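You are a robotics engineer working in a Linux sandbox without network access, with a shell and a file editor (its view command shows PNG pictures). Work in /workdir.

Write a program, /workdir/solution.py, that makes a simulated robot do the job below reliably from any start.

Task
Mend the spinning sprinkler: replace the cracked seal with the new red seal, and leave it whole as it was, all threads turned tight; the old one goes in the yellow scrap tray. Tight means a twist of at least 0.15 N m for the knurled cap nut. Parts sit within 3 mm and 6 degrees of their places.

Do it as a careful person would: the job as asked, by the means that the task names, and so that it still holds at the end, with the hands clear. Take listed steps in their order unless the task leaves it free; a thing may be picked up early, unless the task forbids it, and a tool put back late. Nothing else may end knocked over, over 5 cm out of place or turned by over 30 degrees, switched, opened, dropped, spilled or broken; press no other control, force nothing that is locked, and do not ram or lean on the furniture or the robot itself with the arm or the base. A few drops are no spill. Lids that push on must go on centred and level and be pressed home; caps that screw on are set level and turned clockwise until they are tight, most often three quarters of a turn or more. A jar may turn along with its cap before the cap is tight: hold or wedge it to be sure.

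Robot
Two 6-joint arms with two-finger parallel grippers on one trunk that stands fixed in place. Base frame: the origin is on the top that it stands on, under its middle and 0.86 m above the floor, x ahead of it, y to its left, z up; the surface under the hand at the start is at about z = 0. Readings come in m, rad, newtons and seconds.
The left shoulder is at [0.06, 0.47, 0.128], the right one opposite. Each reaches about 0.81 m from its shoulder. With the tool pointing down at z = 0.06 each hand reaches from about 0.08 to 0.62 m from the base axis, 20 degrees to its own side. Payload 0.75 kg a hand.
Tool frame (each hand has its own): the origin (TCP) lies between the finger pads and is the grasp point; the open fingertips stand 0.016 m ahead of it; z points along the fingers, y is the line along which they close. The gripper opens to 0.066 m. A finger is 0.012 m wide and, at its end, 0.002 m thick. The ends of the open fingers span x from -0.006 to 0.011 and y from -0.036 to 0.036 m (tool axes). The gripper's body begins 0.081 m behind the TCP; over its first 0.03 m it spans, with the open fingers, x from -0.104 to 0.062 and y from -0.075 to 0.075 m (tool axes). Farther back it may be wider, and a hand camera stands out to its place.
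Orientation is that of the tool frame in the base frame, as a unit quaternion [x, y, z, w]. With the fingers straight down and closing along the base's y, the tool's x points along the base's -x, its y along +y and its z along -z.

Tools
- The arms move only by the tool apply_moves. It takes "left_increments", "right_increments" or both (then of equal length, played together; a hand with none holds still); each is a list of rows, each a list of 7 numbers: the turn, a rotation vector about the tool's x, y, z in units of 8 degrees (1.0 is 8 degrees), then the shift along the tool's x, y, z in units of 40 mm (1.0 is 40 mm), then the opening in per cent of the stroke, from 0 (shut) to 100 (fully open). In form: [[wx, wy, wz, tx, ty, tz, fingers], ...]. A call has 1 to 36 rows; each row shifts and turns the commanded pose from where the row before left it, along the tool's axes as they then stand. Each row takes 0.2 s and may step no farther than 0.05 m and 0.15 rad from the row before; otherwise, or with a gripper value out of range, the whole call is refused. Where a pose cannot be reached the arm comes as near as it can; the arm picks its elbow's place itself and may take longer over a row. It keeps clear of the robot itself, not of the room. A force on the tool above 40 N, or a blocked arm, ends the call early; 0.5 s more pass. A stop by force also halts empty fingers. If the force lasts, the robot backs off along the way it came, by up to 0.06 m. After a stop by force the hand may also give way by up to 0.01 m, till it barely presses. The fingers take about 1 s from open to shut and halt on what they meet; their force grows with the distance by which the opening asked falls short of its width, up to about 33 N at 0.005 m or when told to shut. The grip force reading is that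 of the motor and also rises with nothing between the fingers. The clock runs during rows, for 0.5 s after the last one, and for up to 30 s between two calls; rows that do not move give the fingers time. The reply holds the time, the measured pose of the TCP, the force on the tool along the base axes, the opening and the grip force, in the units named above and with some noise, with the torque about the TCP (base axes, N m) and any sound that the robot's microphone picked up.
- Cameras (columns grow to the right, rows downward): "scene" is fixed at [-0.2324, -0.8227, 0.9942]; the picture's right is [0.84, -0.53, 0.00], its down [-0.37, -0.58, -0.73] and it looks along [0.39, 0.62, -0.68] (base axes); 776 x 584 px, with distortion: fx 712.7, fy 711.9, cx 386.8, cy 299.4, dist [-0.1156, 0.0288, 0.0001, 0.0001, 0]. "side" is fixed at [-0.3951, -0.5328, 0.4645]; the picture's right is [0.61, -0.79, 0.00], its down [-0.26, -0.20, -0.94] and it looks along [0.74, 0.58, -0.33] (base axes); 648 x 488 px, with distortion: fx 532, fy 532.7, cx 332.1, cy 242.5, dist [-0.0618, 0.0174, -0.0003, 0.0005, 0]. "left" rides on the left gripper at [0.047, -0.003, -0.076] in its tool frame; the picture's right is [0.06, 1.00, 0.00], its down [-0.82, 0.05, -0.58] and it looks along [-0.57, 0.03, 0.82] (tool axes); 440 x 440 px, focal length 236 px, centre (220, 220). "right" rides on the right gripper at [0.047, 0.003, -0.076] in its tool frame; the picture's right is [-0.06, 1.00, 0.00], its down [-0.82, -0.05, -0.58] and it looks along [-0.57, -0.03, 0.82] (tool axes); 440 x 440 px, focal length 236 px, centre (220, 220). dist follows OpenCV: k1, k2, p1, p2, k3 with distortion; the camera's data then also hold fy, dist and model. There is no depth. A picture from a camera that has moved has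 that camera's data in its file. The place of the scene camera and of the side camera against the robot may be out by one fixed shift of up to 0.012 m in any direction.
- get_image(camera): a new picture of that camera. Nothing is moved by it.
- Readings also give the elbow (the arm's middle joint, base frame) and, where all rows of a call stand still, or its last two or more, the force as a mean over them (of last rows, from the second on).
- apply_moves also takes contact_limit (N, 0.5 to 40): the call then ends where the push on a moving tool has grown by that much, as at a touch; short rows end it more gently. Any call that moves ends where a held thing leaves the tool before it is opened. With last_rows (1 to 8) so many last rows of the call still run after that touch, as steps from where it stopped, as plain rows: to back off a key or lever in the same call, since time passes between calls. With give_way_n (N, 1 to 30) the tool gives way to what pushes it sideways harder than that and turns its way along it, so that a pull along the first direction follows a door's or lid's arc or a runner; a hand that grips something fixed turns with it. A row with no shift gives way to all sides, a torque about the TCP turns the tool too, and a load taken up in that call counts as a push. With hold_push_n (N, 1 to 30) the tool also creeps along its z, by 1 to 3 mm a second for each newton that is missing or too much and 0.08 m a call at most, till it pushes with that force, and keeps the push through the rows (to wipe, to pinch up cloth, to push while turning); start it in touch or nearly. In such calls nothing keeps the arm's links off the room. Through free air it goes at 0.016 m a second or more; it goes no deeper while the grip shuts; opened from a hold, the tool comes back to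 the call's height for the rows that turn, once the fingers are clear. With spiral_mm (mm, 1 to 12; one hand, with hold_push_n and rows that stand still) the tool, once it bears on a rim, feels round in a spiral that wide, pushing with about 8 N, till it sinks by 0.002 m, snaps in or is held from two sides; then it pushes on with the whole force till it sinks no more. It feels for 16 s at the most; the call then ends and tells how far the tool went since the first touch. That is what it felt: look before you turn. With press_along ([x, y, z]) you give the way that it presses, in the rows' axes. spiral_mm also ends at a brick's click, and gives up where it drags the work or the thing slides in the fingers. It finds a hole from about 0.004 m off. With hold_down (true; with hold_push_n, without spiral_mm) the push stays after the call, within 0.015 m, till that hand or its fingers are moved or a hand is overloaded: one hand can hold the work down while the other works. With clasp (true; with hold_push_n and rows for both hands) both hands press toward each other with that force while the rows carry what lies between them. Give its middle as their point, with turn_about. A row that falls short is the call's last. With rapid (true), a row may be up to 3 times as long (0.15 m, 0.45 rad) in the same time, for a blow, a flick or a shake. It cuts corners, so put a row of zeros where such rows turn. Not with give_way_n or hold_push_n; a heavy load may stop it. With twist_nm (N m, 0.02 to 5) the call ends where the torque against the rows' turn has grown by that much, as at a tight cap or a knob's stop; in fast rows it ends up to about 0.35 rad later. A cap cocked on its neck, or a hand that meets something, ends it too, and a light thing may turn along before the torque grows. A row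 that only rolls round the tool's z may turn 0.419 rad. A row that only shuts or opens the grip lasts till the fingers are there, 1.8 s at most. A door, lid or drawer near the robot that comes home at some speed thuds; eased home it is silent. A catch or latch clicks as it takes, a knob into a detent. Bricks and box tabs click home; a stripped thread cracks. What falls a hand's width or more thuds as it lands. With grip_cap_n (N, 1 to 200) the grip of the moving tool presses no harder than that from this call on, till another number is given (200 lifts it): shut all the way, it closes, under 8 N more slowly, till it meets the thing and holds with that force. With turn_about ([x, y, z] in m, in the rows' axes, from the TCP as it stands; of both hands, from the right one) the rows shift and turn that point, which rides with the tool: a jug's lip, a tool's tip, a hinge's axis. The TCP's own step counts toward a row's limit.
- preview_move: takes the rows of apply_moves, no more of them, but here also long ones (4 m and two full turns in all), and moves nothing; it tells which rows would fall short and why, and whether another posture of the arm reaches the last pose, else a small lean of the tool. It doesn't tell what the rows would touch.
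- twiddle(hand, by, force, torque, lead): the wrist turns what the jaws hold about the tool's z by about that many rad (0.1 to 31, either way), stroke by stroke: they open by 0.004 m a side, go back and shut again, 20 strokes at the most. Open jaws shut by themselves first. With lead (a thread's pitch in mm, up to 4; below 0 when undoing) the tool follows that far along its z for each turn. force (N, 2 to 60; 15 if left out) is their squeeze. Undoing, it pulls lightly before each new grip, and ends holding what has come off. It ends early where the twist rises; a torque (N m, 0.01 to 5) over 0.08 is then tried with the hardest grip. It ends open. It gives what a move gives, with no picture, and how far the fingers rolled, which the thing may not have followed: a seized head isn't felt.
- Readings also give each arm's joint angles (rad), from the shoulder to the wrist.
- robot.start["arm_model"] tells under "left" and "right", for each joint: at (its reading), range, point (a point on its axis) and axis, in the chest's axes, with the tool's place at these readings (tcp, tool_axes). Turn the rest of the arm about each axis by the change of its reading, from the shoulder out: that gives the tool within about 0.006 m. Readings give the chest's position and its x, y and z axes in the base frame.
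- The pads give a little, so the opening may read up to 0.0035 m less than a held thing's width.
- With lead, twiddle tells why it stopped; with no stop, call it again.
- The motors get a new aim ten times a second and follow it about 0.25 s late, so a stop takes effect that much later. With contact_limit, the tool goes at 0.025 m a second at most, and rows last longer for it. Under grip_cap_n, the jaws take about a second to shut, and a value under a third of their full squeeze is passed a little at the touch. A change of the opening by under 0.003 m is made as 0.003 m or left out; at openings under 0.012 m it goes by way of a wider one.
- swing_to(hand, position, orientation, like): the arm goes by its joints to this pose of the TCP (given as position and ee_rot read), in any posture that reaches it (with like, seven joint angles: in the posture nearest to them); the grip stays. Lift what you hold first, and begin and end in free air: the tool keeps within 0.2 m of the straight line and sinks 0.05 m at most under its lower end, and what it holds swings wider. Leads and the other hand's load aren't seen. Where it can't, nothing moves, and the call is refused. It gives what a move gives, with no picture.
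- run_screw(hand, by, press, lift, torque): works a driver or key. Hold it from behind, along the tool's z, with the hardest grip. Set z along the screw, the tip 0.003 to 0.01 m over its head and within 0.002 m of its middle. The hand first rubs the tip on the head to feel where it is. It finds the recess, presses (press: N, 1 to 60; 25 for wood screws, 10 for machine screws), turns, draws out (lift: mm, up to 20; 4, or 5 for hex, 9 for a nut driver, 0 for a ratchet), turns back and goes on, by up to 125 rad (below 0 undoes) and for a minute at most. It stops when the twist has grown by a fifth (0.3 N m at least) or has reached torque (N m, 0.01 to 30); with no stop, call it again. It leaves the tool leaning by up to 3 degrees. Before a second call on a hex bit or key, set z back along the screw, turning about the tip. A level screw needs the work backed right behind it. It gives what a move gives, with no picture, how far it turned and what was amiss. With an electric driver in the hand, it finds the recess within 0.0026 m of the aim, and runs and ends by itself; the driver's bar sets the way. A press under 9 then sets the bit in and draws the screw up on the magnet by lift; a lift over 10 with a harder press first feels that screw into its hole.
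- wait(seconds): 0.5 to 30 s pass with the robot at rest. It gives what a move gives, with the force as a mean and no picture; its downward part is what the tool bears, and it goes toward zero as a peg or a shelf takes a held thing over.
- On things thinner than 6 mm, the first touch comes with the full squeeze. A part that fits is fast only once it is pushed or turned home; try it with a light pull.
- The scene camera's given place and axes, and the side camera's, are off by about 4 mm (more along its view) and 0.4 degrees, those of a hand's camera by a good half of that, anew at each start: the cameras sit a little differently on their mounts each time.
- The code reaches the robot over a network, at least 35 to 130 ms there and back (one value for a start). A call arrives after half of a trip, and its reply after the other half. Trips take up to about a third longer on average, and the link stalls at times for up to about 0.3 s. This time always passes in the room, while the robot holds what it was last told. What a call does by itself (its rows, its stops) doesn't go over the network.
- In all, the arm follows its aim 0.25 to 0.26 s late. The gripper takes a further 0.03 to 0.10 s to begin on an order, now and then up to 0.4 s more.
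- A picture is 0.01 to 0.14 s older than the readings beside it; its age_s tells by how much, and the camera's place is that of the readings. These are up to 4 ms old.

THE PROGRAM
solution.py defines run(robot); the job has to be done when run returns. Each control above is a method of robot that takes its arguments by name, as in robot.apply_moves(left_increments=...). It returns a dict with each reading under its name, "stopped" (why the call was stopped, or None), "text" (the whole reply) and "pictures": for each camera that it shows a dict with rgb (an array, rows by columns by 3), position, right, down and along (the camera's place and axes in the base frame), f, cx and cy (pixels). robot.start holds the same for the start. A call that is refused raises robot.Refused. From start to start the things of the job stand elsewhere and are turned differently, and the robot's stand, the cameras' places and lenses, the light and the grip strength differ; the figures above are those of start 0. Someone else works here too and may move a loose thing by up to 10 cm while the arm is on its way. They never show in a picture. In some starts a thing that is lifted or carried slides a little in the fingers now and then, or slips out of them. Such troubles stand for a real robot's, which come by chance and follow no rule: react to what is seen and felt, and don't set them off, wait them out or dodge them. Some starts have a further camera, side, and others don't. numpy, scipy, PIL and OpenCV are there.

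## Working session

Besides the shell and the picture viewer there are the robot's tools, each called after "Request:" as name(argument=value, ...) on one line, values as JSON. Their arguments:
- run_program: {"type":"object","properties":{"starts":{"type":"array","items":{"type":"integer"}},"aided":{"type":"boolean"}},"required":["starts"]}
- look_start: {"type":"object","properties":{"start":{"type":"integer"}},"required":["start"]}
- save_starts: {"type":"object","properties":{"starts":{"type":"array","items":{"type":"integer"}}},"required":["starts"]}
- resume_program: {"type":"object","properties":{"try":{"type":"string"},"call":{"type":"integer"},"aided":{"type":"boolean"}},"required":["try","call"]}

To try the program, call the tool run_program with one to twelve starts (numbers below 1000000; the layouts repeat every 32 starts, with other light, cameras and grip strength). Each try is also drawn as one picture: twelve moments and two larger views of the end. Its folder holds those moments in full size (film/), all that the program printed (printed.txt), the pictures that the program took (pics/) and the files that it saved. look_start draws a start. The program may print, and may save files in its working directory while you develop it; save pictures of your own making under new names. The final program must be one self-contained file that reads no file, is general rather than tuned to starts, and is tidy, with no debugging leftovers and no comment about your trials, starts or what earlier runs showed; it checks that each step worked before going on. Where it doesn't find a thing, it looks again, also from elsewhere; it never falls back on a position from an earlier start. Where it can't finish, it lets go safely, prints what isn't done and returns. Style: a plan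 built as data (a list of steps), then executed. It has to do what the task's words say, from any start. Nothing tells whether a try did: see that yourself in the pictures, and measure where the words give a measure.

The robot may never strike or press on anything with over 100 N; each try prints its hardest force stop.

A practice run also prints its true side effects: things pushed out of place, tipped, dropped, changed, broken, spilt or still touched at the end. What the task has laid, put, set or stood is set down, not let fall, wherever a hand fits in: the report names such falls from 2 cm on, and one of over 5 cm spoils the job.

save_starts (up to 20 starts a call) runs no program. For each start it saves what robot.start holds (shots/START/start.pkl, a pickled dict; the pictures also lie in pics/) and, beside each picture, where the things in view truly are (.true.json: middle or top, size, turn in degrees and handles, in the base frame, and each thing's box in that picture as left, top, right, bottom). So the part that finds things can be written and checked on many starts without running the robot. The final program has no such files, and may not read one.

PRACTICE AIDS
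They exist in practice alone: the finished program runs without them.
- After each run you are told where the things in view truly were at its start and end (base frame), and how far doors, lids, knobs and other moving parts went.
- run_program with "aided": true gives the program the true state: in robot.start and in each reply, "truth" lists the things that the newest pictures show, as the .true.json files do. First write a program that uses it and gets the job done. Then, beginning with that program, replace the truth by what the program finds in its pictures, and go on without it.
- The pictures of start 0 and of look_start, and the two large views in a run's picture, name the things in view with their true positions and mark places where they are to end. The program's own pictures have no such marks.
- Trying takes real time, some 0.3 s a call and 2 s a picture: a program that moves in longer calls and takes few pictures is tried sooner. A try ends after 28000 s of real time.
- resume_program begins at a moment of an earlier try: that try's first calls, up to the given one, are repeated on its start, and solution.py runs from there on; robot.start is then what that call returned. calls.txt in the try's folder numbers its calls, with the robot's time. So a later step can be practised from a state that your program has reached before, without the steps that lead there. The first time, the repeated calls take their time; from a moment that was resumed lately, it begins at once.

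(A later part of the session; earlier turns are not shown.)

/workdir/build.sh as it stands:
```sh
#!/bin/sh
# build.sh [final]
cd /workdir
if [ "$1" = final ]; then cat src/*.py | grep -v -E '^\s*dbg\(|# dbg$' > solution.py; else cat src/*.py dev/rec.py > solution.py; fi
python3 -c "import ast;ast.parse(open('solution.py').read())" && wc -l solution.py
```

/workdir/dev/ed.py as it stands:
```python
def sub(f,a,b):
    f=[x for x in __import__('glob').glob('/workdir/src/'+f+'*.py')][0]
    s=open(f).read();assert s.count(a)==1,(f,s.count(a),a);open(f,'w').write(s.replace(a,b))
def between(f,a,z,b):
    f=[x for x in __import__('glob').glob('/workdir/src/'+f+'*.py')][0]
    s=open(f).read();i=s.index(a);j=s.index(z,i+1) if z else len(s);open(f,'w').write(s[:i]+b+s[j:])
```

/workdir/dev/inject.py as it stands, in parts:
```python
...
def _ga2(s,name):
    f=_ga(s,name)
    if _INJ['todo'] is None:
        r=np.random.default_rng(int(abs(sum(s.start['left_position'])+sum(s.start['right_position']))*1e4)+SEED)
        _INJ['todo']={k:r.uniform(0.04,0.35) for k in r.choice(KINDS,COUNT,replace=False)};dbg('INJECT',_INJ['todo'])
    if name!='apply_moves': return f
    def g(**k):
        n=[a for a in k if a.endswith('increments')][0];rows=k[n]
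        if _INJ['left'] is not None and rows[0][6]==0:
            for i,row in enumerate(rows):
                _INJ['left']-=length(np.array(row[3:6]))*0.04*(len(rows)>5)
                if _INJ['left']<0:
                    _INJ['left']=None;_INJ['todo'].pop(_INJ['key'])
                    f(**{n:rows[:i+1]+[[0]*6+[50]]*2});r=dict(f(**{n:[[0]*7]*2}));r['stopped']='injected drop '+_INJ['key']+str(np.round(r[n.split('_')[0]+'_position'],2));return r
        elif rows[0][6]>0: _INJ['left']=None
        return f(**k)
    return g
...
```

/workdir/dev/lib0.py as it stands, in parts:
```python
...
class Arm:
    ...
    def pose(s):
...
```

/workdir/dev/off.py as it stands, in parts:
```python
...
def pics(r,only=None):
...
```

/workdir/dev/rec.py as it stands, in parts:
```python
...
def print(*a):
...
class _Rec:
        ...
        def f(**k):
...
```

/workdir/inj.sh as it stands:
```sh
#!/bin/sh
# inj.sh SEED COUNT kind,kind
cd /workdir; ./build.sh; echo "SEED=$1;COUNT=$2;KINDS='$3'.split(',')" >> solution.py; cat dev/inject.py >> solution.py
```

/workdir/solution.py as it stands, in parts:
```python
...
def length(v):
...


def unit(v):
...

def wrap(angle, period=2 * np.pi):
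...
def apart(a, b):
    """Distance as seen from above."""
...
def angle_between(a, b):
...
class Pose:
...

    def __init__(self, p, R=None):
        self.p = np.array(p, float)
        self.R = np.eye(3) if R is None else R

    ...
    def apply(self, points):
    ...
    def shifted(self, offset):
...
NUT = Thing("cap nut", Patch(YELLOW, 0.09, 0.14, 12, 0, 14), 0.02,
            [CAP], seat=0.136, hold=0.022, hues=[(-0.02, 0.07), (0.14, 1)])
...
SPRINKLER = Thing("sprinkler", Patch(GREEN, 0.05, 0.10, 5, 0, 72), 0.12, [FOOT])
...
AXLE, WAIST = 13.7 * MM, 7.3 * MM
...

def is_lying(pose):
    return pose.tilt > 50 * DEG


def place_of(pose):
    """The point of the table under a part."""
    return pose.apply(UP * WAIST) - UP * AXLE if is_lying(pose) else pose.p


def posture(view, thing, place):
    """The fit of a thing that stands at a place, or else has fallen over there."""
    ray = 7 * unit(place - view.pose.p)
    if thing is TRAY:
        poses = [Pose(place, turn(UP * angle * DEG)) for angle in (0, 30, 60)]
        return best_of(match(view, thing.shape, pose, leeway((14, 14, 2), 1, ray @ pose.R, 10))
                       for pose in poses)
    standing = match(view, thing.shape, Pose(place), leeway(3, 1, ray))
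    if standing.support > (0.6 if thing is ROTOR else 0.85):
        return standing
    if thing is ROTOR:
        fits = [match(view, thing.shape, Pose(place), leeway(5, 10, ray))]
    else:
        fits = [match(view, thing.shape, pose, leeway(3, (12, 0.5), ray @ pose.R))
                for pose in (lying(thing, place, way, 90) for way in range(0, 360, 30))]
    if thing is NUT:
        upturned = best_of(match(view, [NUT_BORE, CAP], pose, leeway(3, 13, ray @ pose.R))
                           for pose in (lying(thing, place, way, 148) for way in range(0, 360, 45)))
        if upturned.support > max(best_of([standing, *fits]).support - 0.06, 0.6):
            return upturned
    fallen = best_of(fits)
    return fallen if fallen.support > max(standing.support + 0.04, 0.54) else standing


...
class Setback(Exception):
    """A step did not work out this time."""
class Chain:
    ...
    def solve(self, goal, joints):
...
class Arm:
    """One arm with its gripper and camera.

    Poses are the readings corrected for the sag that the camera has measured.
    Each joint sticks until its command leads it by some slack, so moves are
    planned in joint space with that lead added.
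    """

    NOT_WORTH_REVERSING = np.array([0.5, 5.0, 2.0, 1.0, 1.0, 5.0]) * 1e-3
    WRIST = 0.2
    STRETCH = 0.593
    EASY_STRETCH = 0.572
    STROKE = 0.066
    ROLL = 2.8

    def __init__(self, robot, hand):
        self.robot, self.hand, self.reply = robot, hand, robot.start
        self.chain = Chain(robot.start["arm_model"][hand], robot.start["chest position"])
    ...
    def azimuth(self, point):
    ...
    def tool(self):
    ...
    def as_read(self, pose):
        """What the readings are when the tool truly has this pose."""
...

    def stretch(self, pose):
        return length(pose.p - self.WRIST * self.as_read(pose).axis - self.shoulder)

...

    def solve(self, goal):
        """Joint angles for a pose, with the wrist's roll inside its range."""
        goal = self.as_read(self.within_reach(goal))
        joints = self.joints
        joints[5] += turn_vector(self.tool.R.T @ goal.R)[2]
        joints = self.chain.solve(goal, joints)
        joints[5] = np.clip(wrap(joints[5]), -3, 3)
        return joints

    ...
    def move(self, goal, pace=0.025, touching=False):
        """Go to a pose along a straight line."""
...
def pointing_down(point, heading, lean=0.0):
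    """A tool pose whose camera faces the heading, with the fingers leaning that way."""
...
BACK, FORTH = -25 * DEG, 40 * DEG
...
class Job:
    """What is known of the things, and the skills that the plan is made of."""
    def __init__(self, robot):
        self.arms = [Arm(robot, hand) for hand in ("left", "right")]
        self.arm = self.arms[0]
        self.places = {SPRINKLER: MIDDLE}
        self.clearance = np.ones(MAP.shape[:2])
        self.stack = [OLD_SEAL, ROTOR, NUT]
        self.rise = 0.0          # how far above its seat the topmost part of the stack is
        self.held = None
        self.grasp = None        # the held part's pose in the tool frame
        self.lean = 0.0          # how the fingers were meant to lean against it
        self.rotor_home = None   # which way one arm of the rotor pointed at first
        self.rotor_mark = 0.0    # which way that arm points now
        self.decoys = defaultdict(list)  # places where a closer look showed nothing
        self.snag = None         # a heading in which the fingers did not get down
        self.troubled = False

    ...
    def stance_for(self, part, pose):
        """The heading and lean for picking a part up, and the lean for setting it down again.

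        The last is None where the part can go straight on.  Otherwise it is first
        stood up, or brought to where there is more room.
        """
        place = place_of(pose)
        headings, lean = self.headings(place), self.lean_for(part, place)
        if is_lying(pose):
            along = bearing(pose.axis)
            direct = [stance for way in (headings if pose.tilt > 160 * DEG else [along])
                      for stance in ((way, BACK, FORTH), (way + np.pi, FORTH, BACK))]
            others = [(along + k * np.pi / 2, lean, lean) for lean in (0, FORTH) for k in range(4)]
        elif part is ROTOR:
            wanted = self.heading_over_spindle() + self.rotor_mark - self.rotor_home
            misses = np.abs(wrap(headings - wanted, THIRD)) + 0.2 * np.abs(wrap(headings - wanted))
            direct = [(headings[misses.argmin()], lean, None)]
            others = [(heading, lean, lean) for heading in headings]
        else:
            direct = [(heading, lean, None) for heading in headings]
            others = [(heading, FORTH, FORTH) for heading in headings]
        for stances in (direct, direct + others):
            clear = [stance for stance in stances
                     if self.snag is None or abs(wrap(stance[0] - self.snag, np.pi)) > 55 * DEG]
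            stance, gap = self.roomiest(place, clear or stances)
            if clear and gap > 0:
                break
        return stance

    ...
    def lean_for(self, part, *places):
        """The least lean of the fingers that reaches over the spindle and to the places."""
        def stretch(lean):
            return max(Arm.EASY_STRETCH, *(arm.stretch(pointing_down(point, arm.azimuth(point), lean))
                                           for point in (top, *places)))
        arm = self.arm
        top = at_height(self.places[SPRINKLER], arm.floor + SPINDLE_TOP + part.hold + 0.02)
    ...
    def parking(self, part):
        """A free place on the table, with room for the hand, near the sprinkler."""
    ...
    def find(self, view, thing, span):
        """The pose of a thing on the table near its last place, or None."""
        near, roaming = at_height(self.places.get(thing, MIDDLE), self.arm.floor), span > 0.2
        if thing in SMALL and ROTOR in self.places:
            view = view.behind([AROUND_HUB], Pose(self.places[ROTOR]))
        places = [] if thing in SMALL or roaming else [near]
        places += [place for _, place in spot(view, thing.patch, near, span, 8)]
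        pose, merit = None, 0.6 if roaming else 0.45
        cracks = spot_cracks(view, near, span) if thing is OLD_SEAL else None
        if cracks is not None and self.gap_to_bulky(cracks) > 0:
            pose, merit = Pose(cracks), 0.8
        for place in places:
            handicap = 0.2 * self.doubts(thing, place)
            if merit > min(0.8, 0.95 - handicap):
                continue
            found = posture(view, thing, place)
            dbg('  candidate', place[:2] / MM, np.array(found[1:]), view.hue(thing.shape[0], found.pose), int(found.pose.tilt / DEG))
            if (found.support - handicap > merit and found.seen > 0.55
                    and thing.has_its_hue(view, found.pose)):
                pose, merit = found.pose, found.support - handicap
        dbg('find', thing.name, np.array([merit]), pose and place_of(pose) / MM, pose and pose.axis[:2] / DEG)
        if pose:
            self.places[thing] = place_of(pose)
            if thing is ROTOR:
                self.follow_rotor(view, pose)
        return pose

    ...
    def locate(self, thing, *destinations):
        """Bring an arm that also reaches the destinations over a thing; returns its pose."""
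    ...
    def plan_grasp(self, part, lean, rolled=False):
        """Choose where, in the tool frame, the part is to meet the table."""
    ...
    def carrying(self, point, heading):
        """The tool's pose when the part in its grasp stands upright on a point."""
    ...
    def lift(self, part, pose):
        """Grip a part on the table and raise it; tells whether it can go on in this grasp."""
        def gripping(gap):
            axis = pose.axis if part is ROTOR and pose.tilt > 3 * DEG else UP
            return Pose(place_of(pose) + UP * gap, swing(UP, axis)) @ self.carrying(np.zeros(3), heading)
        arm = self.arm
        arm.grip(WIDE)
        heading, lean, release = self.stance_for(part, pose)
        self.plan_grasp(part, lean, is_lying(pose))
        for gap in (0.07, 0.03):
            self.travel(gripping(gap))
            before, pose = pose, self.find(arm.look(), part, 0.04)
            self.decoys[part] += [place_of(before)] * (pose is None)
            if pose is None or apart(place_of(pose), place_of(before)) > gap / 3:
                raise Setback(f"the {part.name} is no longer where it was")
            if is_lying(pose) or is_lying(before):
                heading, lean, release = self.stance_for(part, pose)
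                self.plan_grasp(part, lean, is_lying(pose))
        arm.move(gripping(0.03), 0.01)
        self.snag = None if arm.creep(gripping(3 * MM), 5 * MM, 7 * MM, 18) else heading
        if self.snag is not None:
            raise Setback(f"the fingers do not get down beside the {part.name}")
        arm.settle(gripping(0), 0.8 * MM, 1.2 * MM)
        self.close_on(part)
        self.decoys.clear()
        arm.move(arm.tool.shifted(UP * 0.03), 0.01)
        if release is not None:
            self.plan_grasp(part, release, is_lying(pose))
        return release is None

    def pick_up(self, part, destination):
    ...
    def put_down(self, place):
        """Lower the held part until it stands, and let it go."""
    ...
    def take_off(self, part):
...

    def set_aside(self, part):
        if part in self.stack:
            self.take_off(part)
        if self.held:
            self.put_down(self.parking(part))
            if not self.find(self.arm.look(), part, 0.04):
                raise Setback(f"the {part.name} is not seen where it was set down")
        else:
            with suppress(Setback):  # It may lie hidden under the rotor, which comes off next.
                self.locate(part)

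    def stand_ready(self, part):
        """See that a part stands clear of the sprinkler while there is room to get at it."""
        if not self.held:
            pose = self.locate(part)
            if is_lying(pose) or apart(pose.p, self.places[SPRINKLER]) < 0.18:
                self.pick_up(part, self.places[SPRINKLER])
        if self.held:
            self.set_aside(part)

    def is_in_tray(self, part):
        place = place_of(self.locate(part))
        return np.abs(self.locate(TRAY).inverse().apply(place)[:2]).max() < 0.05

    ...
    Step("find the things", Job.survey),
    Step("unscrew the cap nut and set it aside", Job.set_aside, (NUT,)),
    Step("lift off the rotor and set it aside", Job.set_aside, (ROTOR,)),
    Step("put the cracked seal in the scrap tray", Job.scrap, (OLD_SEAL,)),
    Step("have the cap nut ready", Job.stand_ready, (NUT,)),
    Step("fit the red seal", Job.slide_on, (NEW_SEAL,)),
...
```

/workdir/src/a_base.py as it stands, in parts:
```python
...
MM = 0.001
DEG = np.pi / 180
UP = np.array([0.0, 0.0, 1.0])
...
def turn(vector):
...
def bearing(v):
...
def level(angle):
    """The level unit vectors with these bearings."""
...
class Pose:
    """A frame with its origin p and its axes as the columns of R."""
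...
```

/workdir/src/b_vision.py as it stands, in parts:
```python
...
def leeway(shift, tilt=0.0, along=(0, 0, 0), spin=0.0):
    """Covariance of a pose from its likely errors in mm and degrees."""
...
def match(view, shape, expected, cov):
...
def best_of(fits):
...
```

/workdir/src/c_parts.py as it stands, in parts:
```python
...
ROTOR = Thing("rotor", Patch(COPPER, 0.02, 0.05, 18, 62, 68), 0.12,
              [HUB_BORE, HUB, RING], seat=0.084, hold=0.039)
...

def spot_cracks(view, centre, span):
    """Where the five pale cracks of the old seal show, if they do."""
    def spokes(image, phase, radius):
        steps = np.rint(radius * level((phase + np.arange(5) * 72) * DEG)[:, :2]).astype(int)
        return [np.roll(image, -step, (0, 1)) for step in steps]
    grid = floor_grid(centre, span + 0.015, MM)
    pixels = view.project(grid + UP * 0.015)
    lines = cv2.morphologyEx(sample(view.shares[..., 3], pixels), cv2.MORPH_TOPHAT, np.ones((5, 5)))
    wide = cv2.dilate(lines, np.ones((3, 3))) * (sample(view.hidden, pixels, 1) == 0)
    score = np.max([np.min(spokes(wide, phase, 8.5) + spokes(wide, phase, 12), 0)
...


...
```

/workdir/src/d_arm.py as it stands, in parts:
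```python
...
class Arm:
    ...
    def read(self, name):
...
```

Request:
run_program(starts=[9,11,12,13,16,18], aided=true)

```text
start 9: the program ran to its end; ended at 736 s after 474 calls; force stops 0; side effects: none; picture: runs/022_start9/film.png
truly, at the start (base frame, m): sprinkler foot middle [0.304, 0.022, 0.073], turned -84.0 degrees; red seal middle [0.085, 0.098, 0.011], turned -94.0 degrees; sprinkler rotor middle [0.29, 0.022, 0.125], turned -84.0 degrees; knurled cap nut middle [0.298, 0.021, 0.149], turned -84.0 degrees; cracked seal middle [0.298, 0.021, 0.077], turned -84.0 degrees; yellow scrap tray top [0.106, -0.185, 0.004], turned -110.0 degrees; sprinkler leaflet middle [0.491, -0.358, 0.133], turned -76.0 degrees; spares dish middle [0.085, 0.098, 0.004], turned -94.0 degrees; yellow scrap tray middle [0.106, -0.185, 0.014], turned -110.0 degrees
truly, at the end (base frame, m): sprinkler foot middle [0.301, 0.021, 0.073], turned -86.0 degrees; red seal middle [0.295, 0.021, 0.077], turned -147.0 degrees; sprinkler rotor middle [0.287, 0.021, 0.125], turned -86.0 degrees; knurled cap nut middle [0.295, 0.021, 0.149], turned -113.0 degrees; cracked seal middle [0.105, -0.186, 0.011], turned -61.0 degrees; yellow scrap tray top [0.106, -0.184, 0.004], turned -110.0 degrees; sprinkler leaflet middle [0.491, -0.358, 0.133], turned -76.0 degrees; yellow scrap tray middle [0.106, -0.184, 0.014], turned -110.0 degrees
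lift off the rotor and set it aside: the left arm was stopped: injected drop rotor-off[0.3  0.02 0.18]
The sprinkler is mended.

start 11: the program ran to its end; ended at 665 s after 447 calls; force stops 0; side effects: none; picture: runs/022_start11/film.png
truly, at the start (base frame, m): sprinkler foot middle [0.179, -0.034, 0.073], turned -80.0 degrees; red seal middle [0.206, 0.159, 0.011], turned -116.0 degrees; sprinkler rotor middle [0.166, -0.035, 0.125], turned -80.0 degrees; knurled cap nut middle [0.174, -0.035, 0.149], turned -80.0 degrees; cracked seal middle [0.174, -0.035, 0.077], turned -80.0 degrees; yellow scrap tray top [0.164, -0.243, 0.004], turned -62.0 degrees; yellow scrap tray middle [0.164, -0.243, 0.014], turned -62.0 degrees; sprinkler leaflet middle [0.603, -0.248, 0.133], turned -95.0 degrees
truly, at the end (base frame, m): sprinkler foot middle [0.179, -0.034, 0.073], turned -80.0 degrees; red seal middle [0.174, -0.036, 0.077], turned -112.0 degrees; sprinkler rotor middle [0.165, -0.035, 0.125], turned -80.0 degrees; knurled cap nut middle [0.174, -0.035, 0.149], turned -172.0 degrees; cracked seal middle [0.16, -0.242, 0.011], turned -68.0 degrees; yellow scrap tray top [0.164, -0.243, 0.004], turned -62.0 degrees; yellow scrap tray middle [0.164, -0.243, 0.014], turned -62.0 degrees; spares dish middle [0.207, 0.159, 0.004], turned -116.0 degrees; sprinkler leaflet middle [0.603, -0.248, 0.133], turned -95.0 degrees
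lift off the rotor and set it aside: the right arm was stopped: injected drop rotor-off[ 0.17 -0.04  0.19]
put the rotor back: the rotor is no longer where it was
The sprinkler is mended.

start 12: the program ran to its end; ended at 669 s after 435 calls; force stops 0; side effects: none; picture: runs/022_start12/film.png
truly, at the start (base frame, m): sprinkler foot middle [0.223, -0.088, 0.073], turned -83.0 degrees; red seal middle [0.134, 0.077, 0.011], turned -89.0 degrees; sprinkler rotor middle [0.209, -0.088, 0.125], turned -83.0 degrees; knurled cap nut middle [0.217, -0.089, 0.149], turned -83.0 degrees; cracked seal middle [0.217, -0.089, 0.077], turned -83.0 degrees; yellow scrap tray top [0.218, -0.272, 0.004], turned -84.0 degrees; sprinkler leaflet middle [0.454, -0.372, 0.133], turned -84.0 degrees; yellow scrap tray middle [0.218, -0.272, 0.014], turned -84.0 degrees
truly, at the end (base frame, m): sprinkler foot middle [0.223, -0.088, 0.073], turned -83.0 degrees; red seal middle [0.217, -0.089, 0.083], turned -105.0 degrees; sprinkler rotor middle [0.154, -0.071, 0.059], turned -91.0 degrees; knurled cap nut middle [0.27, -0.4, 0.013], turned -142.0 degrees; cracked seal middle [0.219, -0.275, 0.011], turned -70.0 degrees; yellow scrap tray top [0.218, -0.272, 0.004], turned -84.0 degrees; sprinkler leaflet middle [0.454, -0.372, 0.133], turned -84.0 degrees; yellow scrap tray middle [0.218, -0.272, 0.014], turned -84.0 degrees
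lift off the rotor and set it aside: the right arm was stopped: injected drop rotor-off[ 0.17 -0.11  0.24]
put the rotor back: the rotor is nowhere to be seen
put the rotor back: the rotor is no longer where it was
put the rotor back: the rotor is no longer where it was
put the rotor back: the rotor is nowhere to be seen
put the rotor back: the rotor is no longer where it was
put the rotor back: the rotor is nowhere to be seen
Not done: put the rotor back; turn the rotor as it was; screw the cap nut tight; look the sprinkler over

start 13: the program ran to its end; ended at 587 s after 407 calls; force stops 0; side effects: none; picture: runs/022_start13/film.png
truly, at the start (base frame, m): sprinkler foot middle [0.312, -0.123, 0.073], turned -94.0 degrees; red seal middle [0.146, -0.05, 0.011], turned -83.0 degrees; sprinkler rotor middle [0.299, -0.12, 0.125], turned -94.0 degrees; knurled cap nut middle [0.307, -0.122, 0.149], turned -94.0 degrees; cracked seal middle [0.307, -0.122, 0.077], turned -94.0 degrees; yellow scrap tray top [0.309, -0.284, 0.004], turned -75.0 degrees; yellow scrap tray middle [0.309, -0.284, 0.014], turned -75.0 degrees; sprinkler leaflet middle [0.561, -0.255, 0.133], turned -82.0 degrees
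truly, at the end (base frame, m): sprinkler foot middle [0.313, -0.124, 0.073], turned -95.0 degrees; red seal middle [0.308, -0.123, 0.077], turned -107.0 degrees; sprinkler rotor middle [0.3, -0.12, 0.125], turned -95.0 degrees; knurled cap nut middle [0.307, -0.123, 0.149], turned 177.0 degrees; cracked seal middle [0.309, -0.288, 0.011], turned -112.0 degrees; yellow scrap tray top [0.311, -0.288, 0.004], turned -73.0 degrees; yellow scrap tray middle [0.311, -0.288, 0.014], turned -73.0 degrees; sprinkler leaflet middle [0.561, -0.255, 0.133], turned -82.0 degrees
lift off the rotor and set it aside: the right arm was stopped: injected drop rotor-off[ 0.29 -0.13  0.24]
The sprinkler is mended.

start 16: the program ran to its end; ended at 680 s after 435 calls; force stops 0; side effects: none; picture: runs/022_start16/film.png
truly, at the start (base frame, m): sprinkler foot middle [0.17, -0.046, 0.073], turned -73.0 degrees; red seal middle [0.212, 0.121, 0.011], turned -77.0 degrees; sprinkler rotor middle [0.156, -0.049, 0.125], turned -73.0 degrees; knurled cap nut middle [0.164, -0.048, 0.149], turned -73.0 degrees; cracked seal middle [0.164, -0.048, 0.077], turned -73.0 degrees; yellow scrap tray top [0.259, -0.243, 0.004], turned -85.0 degrees; sprinkler leaflet middle [0.509, -0.287, 0.133], turned -112.0 degrees; yellow scrap tray middle [0.259, -0.243, 0.014], turned -85.0 degrees; spares dish middle [0.212, 0.121, 0.004], turned -77.0 degrees
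truly, at the end (base frame, m): sprinkler foot middle [0.169, -0.046, 0.073], turned -73.0 degrees; red seal middle [0.164, -0.048, 0.077], turned -104.0 degrees; sprinkler rotor middle [0.156, -0.048, 0.125], turned -73.0 degrees; knurled cap nut middle [0.164, -0.047, 0.149], turned -162.0 degrees; cracked seal middle [0.261, -0.242, 0.011], turned -100.0 degrees; yellow scrap tray top [0.259, -0.243, 0.004], turned -85.0 degrees; yellow scrap tray middle [0.259, -0.243, 0.014], turned -85.0 degrees; sprinkler leaflet middle [0.509, -0.287, 0.133], turned -112.0 degrees; spares dish middle [0.212, 0.121, 0.004], turned -77.0 degrees
lift off the rotor and set it aside: the right arm was stopped: injected drop rotor-off[ 0.16 -0.04  0.2 ]
The sprinkler is mended.

start 18: the program ran to its end; ended at 1088 s after 646 calls; force stops 0; side effects: sp rotor is still touched; picture: runs/022_start18/film.png
truly, at the start (base frame, m): sprinkler foot middle [0.163, -0.037, 0.073], turned -103.0 degrees; red seal middle [0.245, 0.141, 0.011], turned -60.0 degrees; sprinkler rotor middle [0.15, -0.032, 0.125], turned -103.0 degrees; knurled cap nut middle [0.157, -0.035, 0.149], turned -103.0 degrees; cracked seal middle [0.157, -0.035, 0.077], turned -103.0 degrees; yellow scrap tray top [0.107, -0.227, 0.004], turned -93.0 degrees; yellow scrap tray middle [0.107, -0.227, 0.014], turned -93.0 degrees; sprinkler leaflet middle [0.546, -0.148, 0.133], turned -87.0 degrees
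truly, at the end (base frame, m): sprinkler foot middle [0.163, -0.04, 0.073], turned -96.0 degrees; red seal middle [0.157, -0.039, 0.085], turned -81.0 degrees; sprinkler rotor middle [0.106, -0.068, 0.064], turned -136.0 degrees; knurled cap nut middle [-0.039, -0.206, 0.013], turned 67.0 degrees; cracked seal middle [0.105, -0.229, 0.011], turned -63.0 degrees; yellow scrap tray top [0.106, -0.234, 0.004], turned -94.0 degrees; yellow scrap tray middle [0.106, -0.234, 0.014], turned -94.0 degrees; spares dish middle [0.246, 0.141, 0.004], turned -60.0 degrees; sprinkler leaflet middle [0.546, -0.148, 0.133], turned -87.0 degrees
lift off the rotor and set it aside: the right arm was stopped: injected drop rotor-off[ 0.17 -0.06  0.24]
put the cracked seal in the scrap tray: the fingers missed the cracked seal
put the cracked seal in the scrap tray: the fingers missed the cracked seal
put the cracked seal in the scrap tray: the fingers missed the cracked seal
put the rotor back: the rotor is nowhere to be seen
put the rotor back: the rotor is nowhere to be seen
put the rotor back: the rotor is nowhere to be seen
put the rotor back: the rotor is nowhere to be seen
put the rotor back: the rotor is nowhere to be seen
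put the rotor back: the rotor is nowhere to be seen
Not done: put the rotor back; turn the rotor as it was; screw the cap nut tight; look the sprinkler over
```

```bash
cd /workdir && for s in 12 18; do echo == $s; grep -v "stops so far\|creep\|free\|stroke\|lined\|held\|parking" runs/022_start$s/dbg.txt | awk '/injected/{f=1} /put the cracked/{f=0} f' | cut -c1-150 | head -24; done; grep -A9 injected runs/022_start13/dbg.txt | grep TRUE
```

```text
== 12
[108] >> lift off the rotor and set it aside: the right arm was stopped: injected drop rotor-off[ 0.17 -0.11  0.24]
[108] ===== lift off the rotor and set it aside 173.8
[115] TRUE sprrot 163 -109 -43 -62 38 | crasea 216 -89 70 -55 0 |
[115] sight right [215.76 -85.35   1.48] [-0. -0.] [0.82 1.  ]
[115] on spindle rotor [ 1.34 -0.53  2.67] [0.15 0.84]
[118]   candidate [ 174.2 -108.9] [0.27 1.  ] [-0.01  0.25] 0
[118]   candidate [ 145.2 -143.9] [0.16 1.  ] [0.01 0.06] 0
[118]   candidate [191.7 -89.9] [0.39 1.  ] [0.05 0.14] 0
[118]   candidate [164.7   1.6] [0.32 0.88] [0.03 0.06] 0
[118]   candidate [ 268.2 -110.9] [0.18 0.92] [-0.01  0.05] 0
[118]   candidate [  26.7 -103.4] [0.11 0.98] [-0.02  0.04] 0
[118]   candidate [ 214.2 -224.9] [0.13 0.74] [0.08 0.23] 0
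[118] find rotor [0.45] None None
[121]   candidate [208.2 -50.9] [0.33 1.  ] [0.   0.06] 0
[121]   candidate [ 154.2 -143.9] [0.27 1.  ] [-0.09  0.04] 0
[121]   candidate [ -33.3 -127.4] [0.21 0.31] [-0.01 -0.01] 0
[121]   candidate [ 226.2 -511.4] [0. 0.] [-0. -0.] 0
[121]   candidate [266.7 -92.9] [0.27 1.  ] [-0.1   0.06] 0
[121]   candidate [181.2  27.1] [0.29 0.99] [0.   0.04] 0
[121] find rotor [0.6] None None
[123]   candidate [ 149.7 -142.4] [0.17 1.  ] [0.03 0.05] 0
[123]   candidate [233.7   6.1] [0.38 0.24] [-0.01 -0.02] 0
[123]   candidate [197.7 -91.4] [0.23 0.82] [0.06 0.19] 0
[123]   candidate [ 232.2 -382.4] [0.33 0.25] [-0. -0.] 0
== 18
[114] >> lift off the rotor and set it aside: the right arm was stopped: injected drop rotor-off[ 0.17 -0.06  0.24]
[114] ===== lift off the rotor and set it aside 198.2
[121] TRUE sprrot 171 -80 -19 -121 49 | crasea 158 -35 70 -105 0 |
[121] sight right [155.64 -39.56   3.65] [-0. -0.] [0.71 1.  ]
[121] on spindle rotor [ 1.37 -0.81  8.37] [0.2  0.83]
[124]   candidate [166.5 -61.1] [0.17 1.  ] [0.01 0.17] 0
[124]   candidate [152.5 -51.1] [0.33 1.  ] [0.04 0.09] 0
[124]   candidate [ 209.5 -108.1] [0.2 1. ] [-0.03  0.  ] 0
[124]   candidate [191.5  40.4] [0.22 1.  ] [0.05 0.1 ] 0
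[124]   candidate [ 26.5 -73.6] [0.14 0.87] [0.   0.04] 0
[124] find rotor [0.45] None None
[127]   candidate [169.  -36.1] [0.32 1.  ] [0.06 0.16] 0
[127]   candidate [193.   44.9] [0.32 0.99] [-0.    0.02] 0
[127]   candidate [  67.  -112.6] [0.15 0.8 ] [-0.03  0.01] 0
[127]   candidate [211.  -93.1] [0.24 1.  ] [0.03 0.04] 0
[127] find rotor [0.6] None None
[129]   candidate [214.   71.9] [0.58 0.14] [-0.03 -0.02] 0
[129]   candidate [151.  -39.1] [0.44 0.49] [-0.01  0.05] 0
[129]   candidate [199.  -94.6] [0.17 0.66] [-0.03 -0.  ] 0
[129]   candidate [ 23.5 -82.6] [0.16 0.39] [-0. -0.] 0
[129]   candidate [ 280.  -459.1] [0. 0.] [-0. -0.] 0
[129]   candidate [ 5.5 50.9] [0.33 0.1 ] [-0. -0.] 0
[129]   candidate [ 481.  -360.1] [0.15 0.78] [-0.04  0.  ] 0
[129] find rotor [0.6] None None
[121] TRUE sprrot 204 -165 -15 -78 9 | scrtra 311 -288 0 -73 0 |
```

```bash
cd /workdir && python3 dev/show.py 22:12:115,121+22:18:121,127 440 - raw
```

```text
(no output)
```

View /workdir/v.png

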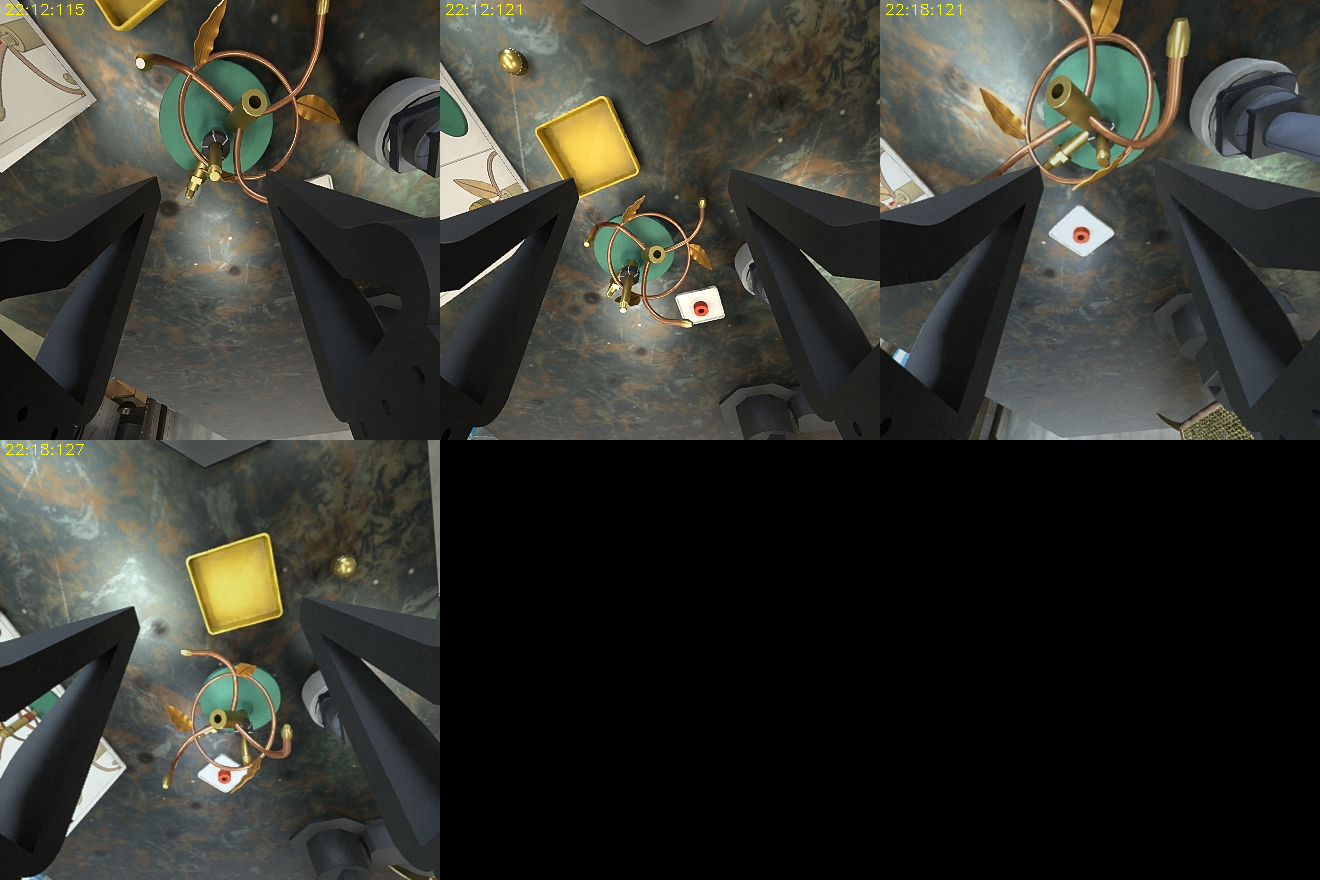

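```bash
cd /workdir && cat > /tmp/e.py <<'E'
exec(open('/workdir/dev/ed.py').read())
sub('c','def spot_cracks','''def hooked_rotor(view, base):
    """The fit of a rotor that hangs by its ring from the sprinkler's stem."""
    poses = [Pose(base + 0.04 * way + UP * 0.06 * tilt, turn(np.cross(UP, way) * tilt))
             for way in level(np.arange(12) * 30 * DEG) for tilt in (0.4, 0.75)]
    fits = [match(view, ROTOR.shape, pose, leeway(8, 8)) for pose in poses]
    return best_of(match(view, ROTOR.shape, rough.pose, leeway(4, 4))
                   for rough in sorted(fits, key=lambda found: found.support)[-4:])


def spot_cracks''')
E
python3 /tmp/e.py; cat > /tmp/b.py <<'E'
exec(open('/workdir/dev/off.py').read())
import time
for r,base in (('22:12',(.2158,-.0854,0.001)),('22:18',(.1556,-.0396,.003))):
    for i,v in pics(r,range(114,150)).items():
        t0=time.time();f=hooked_rotor(v,np.array(base));d=f.pose.p-base
        print(r,i,np.array(f[1:]),d/MM,round(bearing(d)/DEG),'tilt',round(f.pose.tilt/DEG),round(bearing(f.pose.axis)/DEG),round(time.time()-t0,1))
E
python3 /tmp/b.py
```

```text
22:12 115 [0.89 0.98] [-27.61  -1.4   36.9 ] -177 tilt 38 -139 2.4
22:12 118 [0.9 1. ] [-27.33  -2.44  36.8 ] -175 tilt 38 -139 2.4
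22:12 121 [0.89 1.  ] [-21.22  -5.75  36.23] -165 tilt 38 -139 2.1
22:12 123 [0.91 0.8 ] [-21.64  -2.64  37.4 ] -173 tilt 38 -139 1.6
22:12 125 [0.95 0.26] [-25.87 -11.07  35.18] -157 tilt 26 -157 0.7
22:12 128 [0.92 1.  ] [-29.26  -1.93  36.59] -176 tilt 38 -139 2.3
22:12 132 [0.79 0.32] [-25.69   1.58  38.55] 176 tilt 37 -140 1.5
22:12 135 [0. 0.] [ 20.   -34.64  24.  ] -60 tilt 23 -60 0.0
22:12 137 [0.87 0.24] [-15.2  -12.61  48.67] -140 tilt 41 -136 0.7
22:12 140 [0.52 0.86] [-29.46 -24.36  12.91] -140 tilt 35 -135 2.0
22:12 142 [0.47 0.29] [ 10.58 -15.77  15.47] -56 tilt 36 -10 0.5
22:12 144 [0.29 0.12] [-34.63  -1.36  26.62] -178 tilt 23 -151 0.2
22:12 147 [0.65 0.91] [-31.22  -7.49  31.6 ] -167 tilt 37 -136 2.1
22:18 121 [0.81 0.98] [  7.86 -16.76  74.7 ] -65 tilt 48 -67 2.1
22:18 124 [0.81 1.  ] [  6.95 -16.92  75.85] -68 tilt 48 -67 2.1
22:18 127 [0.43 1.  ] [ 8.06  2.31 36.09] 16 tilt 31 -71 1.9
22:18 129 [0.39 0.63] [-24.64  12.29  49.14] 154 tilt 50 -155 1.1
22:18 131 [0.54 0.27] [-18.31 -24.53  28.59] -127 tilt 7 -118 0.6
22:18 134 [0.76 1.  ] [  7.58 -16.62  75.12] -65 tilt 48 -67 1.8
22:18 138 [0.63 0.25] [  1.64 -14.49  56.29] -84 tilt 43 -56 0.9
22:18 141 [0.5  0.15] [-22.79 -24.75  29.9 ] -133 tilt 14 -131 0.3
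22:18 143 [0.18 0.18] [ 16.52 -34.47  24.63] -64 tilt 22 -65 0.2
22:18 146 [0.58 0.86] [ 31.95 -35.5   30.49] -48 tilt 39 -70 1.7
22:18 148 [0.5  0.27] [10.61 36.57 23.3 ] 74 tilt 10 79 0.6
```

```bash
cd /workdir && cat > /tmp/e.py <<'E'
exec(open('/workdir/dev/ed.py').read())
sub('c','Pose(base + 0.04 * way + UP * 0.06 * tilt, turn','Pose(base + 0.028 * way + UP * 0.075 * tilt, turn')
sub('c','for tilt in (0.4, 0.75)','for tilt in (0.45, 0.8)')
between('c','def is_lying','def posture','''def is_lying(pose):
    return pose.tilt > 70 * DEG


def is_standing(pose):
    return pose.tilt < 4 * DEG


def place_of(pose):
    """Where a part would stand if it were righted about the point at which it is gripped."""
    if is_lying(pose):
        return pose.apply(UP * WAIST) - UP * AXLE
    return pose.p + 0.024 * (pose.axis - UP)


''')
between('d','    def stretch(self, pose):','    def solve(self, goal):','''    def to_wrist(self, pose):
        return pose.p - self.WRIST * self.as_read(pose).axis - self.shoulder

    def is_strained(self, pose):
        """Whether the elbow would be too straight, or the wrist too bent."""
        wrist = self.to_wrist(pose)
        if length(wrist) > self.STRETCH:
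            return True
        slope = np.arcsin(unit(wrist)[2]) - np.arccos(length(wrist) / self.LENGTH)
        forearm = level(bearing(wrist)) * np.cos(slope) + UP * np.sin(slope)
        return angle_between(forearm, self.as_read(pose).axis) > self.BEND

    def reaches(self, pose):
        wrist = self.to_wrist(pose)
        roll = wrap(bearing(pose.R[:, 1]) - np.pi / 2 - bearing(wrist))
        return length(wrist) > 0.2 and abs(roll) < 165 * DEG and not self.is_strained(pose)

    def within_reach(self, pose):
        """The pose, leaned outward and at last drawn in as far as the arm needs."""
        outward = level(self.azimuth(pose.p))
        while self.is_strained(pose) and pose.axis @ outward < 0.42:
            pose = Pose(pose.p, turn(np.cross(outward, UP) * 0.2 * DEG) @ pose.R)
        while length(self.to_wrist(pose)) > self.STRETCH:
            pose = pose.shifted(-outward * MM)
        return pose

''')
between('d','    WRIST = 0.2','\n    def __init__','''    WRIST = 0.2           # from the wrist to the tool
    LENGTH = 0.606        # from the shoulder to the wrist, with the elbow straight
    STRETCH = 0.593       # the most of it that is used
    EASY_STRETCH = 0.572  # the most for fine work
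    BEND, ROLL = 2.15, 2.8
    STROKE = 0.066
''')
between('e','        def stretch(lean):','        arm = self.arm\n        top','''        def stretch(lean):
            tools = [pointing_down(point, arm.azimuth(point), lean) for point in (top, *places)]
            return max(Arm.EASY_STRETCH, *(length(arm.to_wrist(tool)) for tool in tools))
''')
between('e','''        place = place_of(pose)
        headings, lean''','        elif part is ROTOR:','''        place, along, tilt = place_of(pose), bearing(pose.axis), pose.tilt
        headings, lean = self.headings(place), self.lean_for(part, place)
        if is_lying(pose):
            direct = [stance for way in (headings if tilt > 160 * DEG else [along])
                      for stance in ((way, BACK, FORTH), (way + np.pi, FORTH, BACK))]
            others = [(along + k * np.pi / 2, lean, lean) for lean in (0, FORTH) for k in range(4)]
        elif not is_standing(pose):
            direct, others = ([(along + np.pi, lean, lean - tilt), (along, -lean, tilt - lean)]
                              for lean in (tilt, tilt / 2))
''')
between('e','''        def gripping(gap):''','        arm = self.arm\n','''        def gripping(gap):
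            return self.carrying(place_of(pose) + UP * gap, heading)
''')
sub('e','''            if is_lying(pose) or is_lying(before):''','''            if not (is_standing(pose) and is_standing(before)):''')
sub('e','''        arm.move(arm.tool.shifted(UP * 0.03), 0.01)
        if release is not None:
            self.plan_grasp(part, release, is_lying(pose))
''','''        if release is not None:
            self.plan_grasp(part, release, is_lying(pose))
        arm.move(arm.tool.shifted(UP * 0.035) if is_lying(pose) else gripping(0.035), 0.01)
''')
sub('e','''        for place in places:
            handicap''','''        if thing is ROTOR and apart(near, self.places[SPRINKLER]) < 0.15:
            found = hooked_rotor(view, self.places[SPRINKLER])
            if found.support > 0.55 and found.seen > 0.5:
                pose, merit = found.pose, found.support
        for place in places:
            handicap''')
between('e','    def set_aside(self','    def is_in_tray','''    def set_aside(self, part):
        """Stand a part clear of the sprinkler, whether it is still on it or has dropped."""
        if part in self.stack:
            self.take_off(part)
        for _ in range(5):
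            if self.held:
                self.put_down(self.parking(part))
            pose = self.locate(part)
            if is_standing(pose) and apart(pose.p, self.places[SPRINKLER]) > 0.18:
                return
            self.lift(part, pose)
        raise Setback(f"the {part.name} cannot be stood up")

    def remove_nut(self):
        """A nut that has dropped is only looked for; it is fetched once the rotor is off."""
        if NUT in self.stack or self.held:
            self.set_aside(NUT)
        else:
            with suppress(Setback):
                self.locate(NUT)

''')
sub('e','and set it aside", Job.set_aside, (NUT,)),','and set it aside", Job.remove_nut),')
sub('e','Job.stand_ready','Job.set_aside')
E
python3 /tmp/e.py; ./inj.sh 2 1 "rotor-off" && sed -i 's/r.uniform(0.04,0.35)/r.uniform(0.07,0.15)/' solution.py
```

```text
1637 solution.py
```

Request:
run_program(starts=[12,13,18], aided=true)

```text
start 12: the program ran to its end; ended at 333 s after 168 calls; force stops 0; side effects: none; picture: runs/023_start12/film.png
truly, at the start (base frame, m): sprinkler foot middle [0.223, -0.088, 0.073], turned -83.0 degrees; red seal middle [0.134, 0.077, 0.011], turned -89.0 degrees; sprinkler rotor middle [0.209, -0.088, 0.125], turned -83.0 degrees; knurled cap nut middle [0.217, -0.089, 0.149], turned -83.0 degrees; cracked seal middle [0.217, -0.089, 0.077], turned -83.0 degrees; yellow scrap tray top [0.218, -0.272, 0.004], turned -84.0 degrees; sprinkler leaflet middle [0.454, -0.372, 0.133], turned -84.0 degrees; yellow scrap tray middle [0.218, -0.272, 0.014], turned -84.0 degrees
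truly, at the end (base frame, m): sprinkler foot middle [0.222, -0.088, 0.073], turned -83.0 degrees; red seal middle [0.134, 0.077, 0.011], turned -89.0 degrees; sprinkler rotor middle [0.197, -0.162, 0.063], turned -72.0 degrees; knurled cap nut middle [0.271, -0.399, 0.013], turned -113.0 degrees; cracked seal middle [0.217, -0.089, 0.077], turned -83.0 degrees; yellow scrap tray top [0.221, -0.295, 0.004], turned -93.0 degrees; sprinkler leaflet middle [0.454, -0.372, 0.133], turned -84.0 degrees; yellow scrap tray middle [0.221, -0.295, 0.014], turned -93.0 degrees
lift off the rotor and set it aside: the right arm was stopped: injected drop rotor-off[ 0.2  -0.1   0.24]
lift off the rotor and set it aside: the rotor is no longer where it was
lift off the rotor and set it aside: the rotor is no longer where it was
lift off the rotor and set it aside: the rotor is no longer where it was
lift off the rotor and set it aside: the rotor is no longer where it was
lift off the rotor and set it aside: the rotor is no longer where it was
Not done: lift off the rotor and set it aside; put the cracked seal in the scrap tray; have the cap nut ready; fit the red seal; put the rotor back; turn the rotor as it was; screw the cap nut tight; look the sprinkler over

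start 13: the program ran to its end; ended at 685 s after 467 calls; force stops 0; side effects: none; picture: runs/023_start13/film.png
truly, at the start (base frame, m): sprinkler foot middle [0.312, -0.123, 0.073], turned -94.0 degrees; red seal middle [0.146, -0.05, 0.011], turned -83.0 degrees; sprinkler rotor middle [0.299, -0.12, 0.125], turned -94.0 degrees; knurled cap nut middle [0.307, -0.122, 0.149], turned -94.0 degrees; cracked seal middle [0.307, -0.122, 0.077], turned -94.0 degrees; yellow scrap tray top [0.309, -0.284, 0.004], turned -75.0 degrees; yellow scrap tray middle [0.309, -0.284, 0.014], turned -75.0 degrees; sprinkler leaflet middle [0.561, -0.255, 0.133], turned -82.0 degrees
truly, at the end (base frame, m): sprinkler foot middle [0.313, -0.125, 0.073], turned -96.0 degrees; red seal middle [0.308, -0.124, 0.077], turned -107.0 degrees; sprinkler rotor middle [0.3, -0.121, 0.125], turned -96.0 degrees; knurled cap nut middle [0.308, -0.124, 0.149], turned 166.0 degrees; cracked seal middle [0.308, -0.283, 0.011], turned -111.0 degrees; yellow scrap tray top [0.31, -0.284, 0.004], turned -75.0 degrees; yellow scrap tray middle [0.31, -0.284, 0.014], turned -75.0 degrees; sprinkler leaflet middle [0.561, -0.255, 0.133], turned -82.0 degrees
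lift off the rotor and set it aside: the right arm was stopped: injected drop rotor-off[ 0.29 -0.13  0.24]
The sprinkler is mended.

start 18: the program ran to its end; ended at 943 s after 476 calls; force stops 0; side effects: none; picture: runs/023_start18/film.png
truly, at the start (base frame, m): sprinkler foot middle [0.163, -0.037, 0.073], turned -103.0 degrees; red seal middle [0.245, 0.141, 0.011], turned -60.0 degrees; sprinkler rotor middle [0.15, -0.032, 0.125], turned -103.0 degrees; knurled cap nut middle [0.157, -0.035, 0.149], turned -103.0 degrees; cracked seal middle [0.157, -0.035, 0.077], turned -103.0 degrees; yellow scrap tray top [0.107, -0.227, 0.004], turned -93.0 degrees; yellow scrap tray middle [0.107, -0.227, 0.014], turned -93.0 degrees; sprinkler leaflet middle [0.546, -0.148, 0.133], turned -87.0 degrees
truly, at the end (base frame, m): sprinkler foot middle [0.162, -0.056, 0.073], turned -98.0 degrees; red seal middle [0.245, 0.141, 0.011], turned -60.0 degrees; sprinkler rotor middle [0.316, -0.323, 0.041], turned -149.0 degrees; knurled cap nut middle [-0.04, -0.204, 0.013], turned 69.0 degrees; cracked seal middle [0.155, -0.059, 0.146], turned -120.0 degrees; yellow scrap tray top [0.088, -0.241, 0.004], turned -89.0 degrees; yellow scrap tray middle [0.088, -0.241, 0.014], turned -89.0 degrees; spares dish middle [0.245, 0.141, 0.004], turned -60.0 degrees; sprinkler leaflet middle [0.546, -0.148, 0.133], turned -87.0 degrees
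lift off the rotor and set it aside: the right arm was stopped: injected drop rotor-off[ 0.18 -0.08  0.24]
lift off the rotor and set it aside: the right arm was stopped: stopped in row 6 (right hand): the held thing left the tool; the commanded pose is now the measured one
put the cracked seal in the scrap tray: the fingers missed the cracked seal
put the cracked seal in the scrap tray: the cracked seal is no longer where it was
put the cracked seal in the scrap tray: the cracked seal is no longer where it was
put the cracked seal in the scrap tray: the cracked seal is nowhere to be seen
put the cracked seal in the scrap tray: the cracked seal cannot be made out
put the cracked seal in the scrap tray: the cracked seal is no longer where it was
Not done: put the cracked seal in the scrap tray; have the cap nut ready; fit the red seal; put the rotor back; turn the rotor as it was; screw the cap nut tight; look the sprinkler over
```

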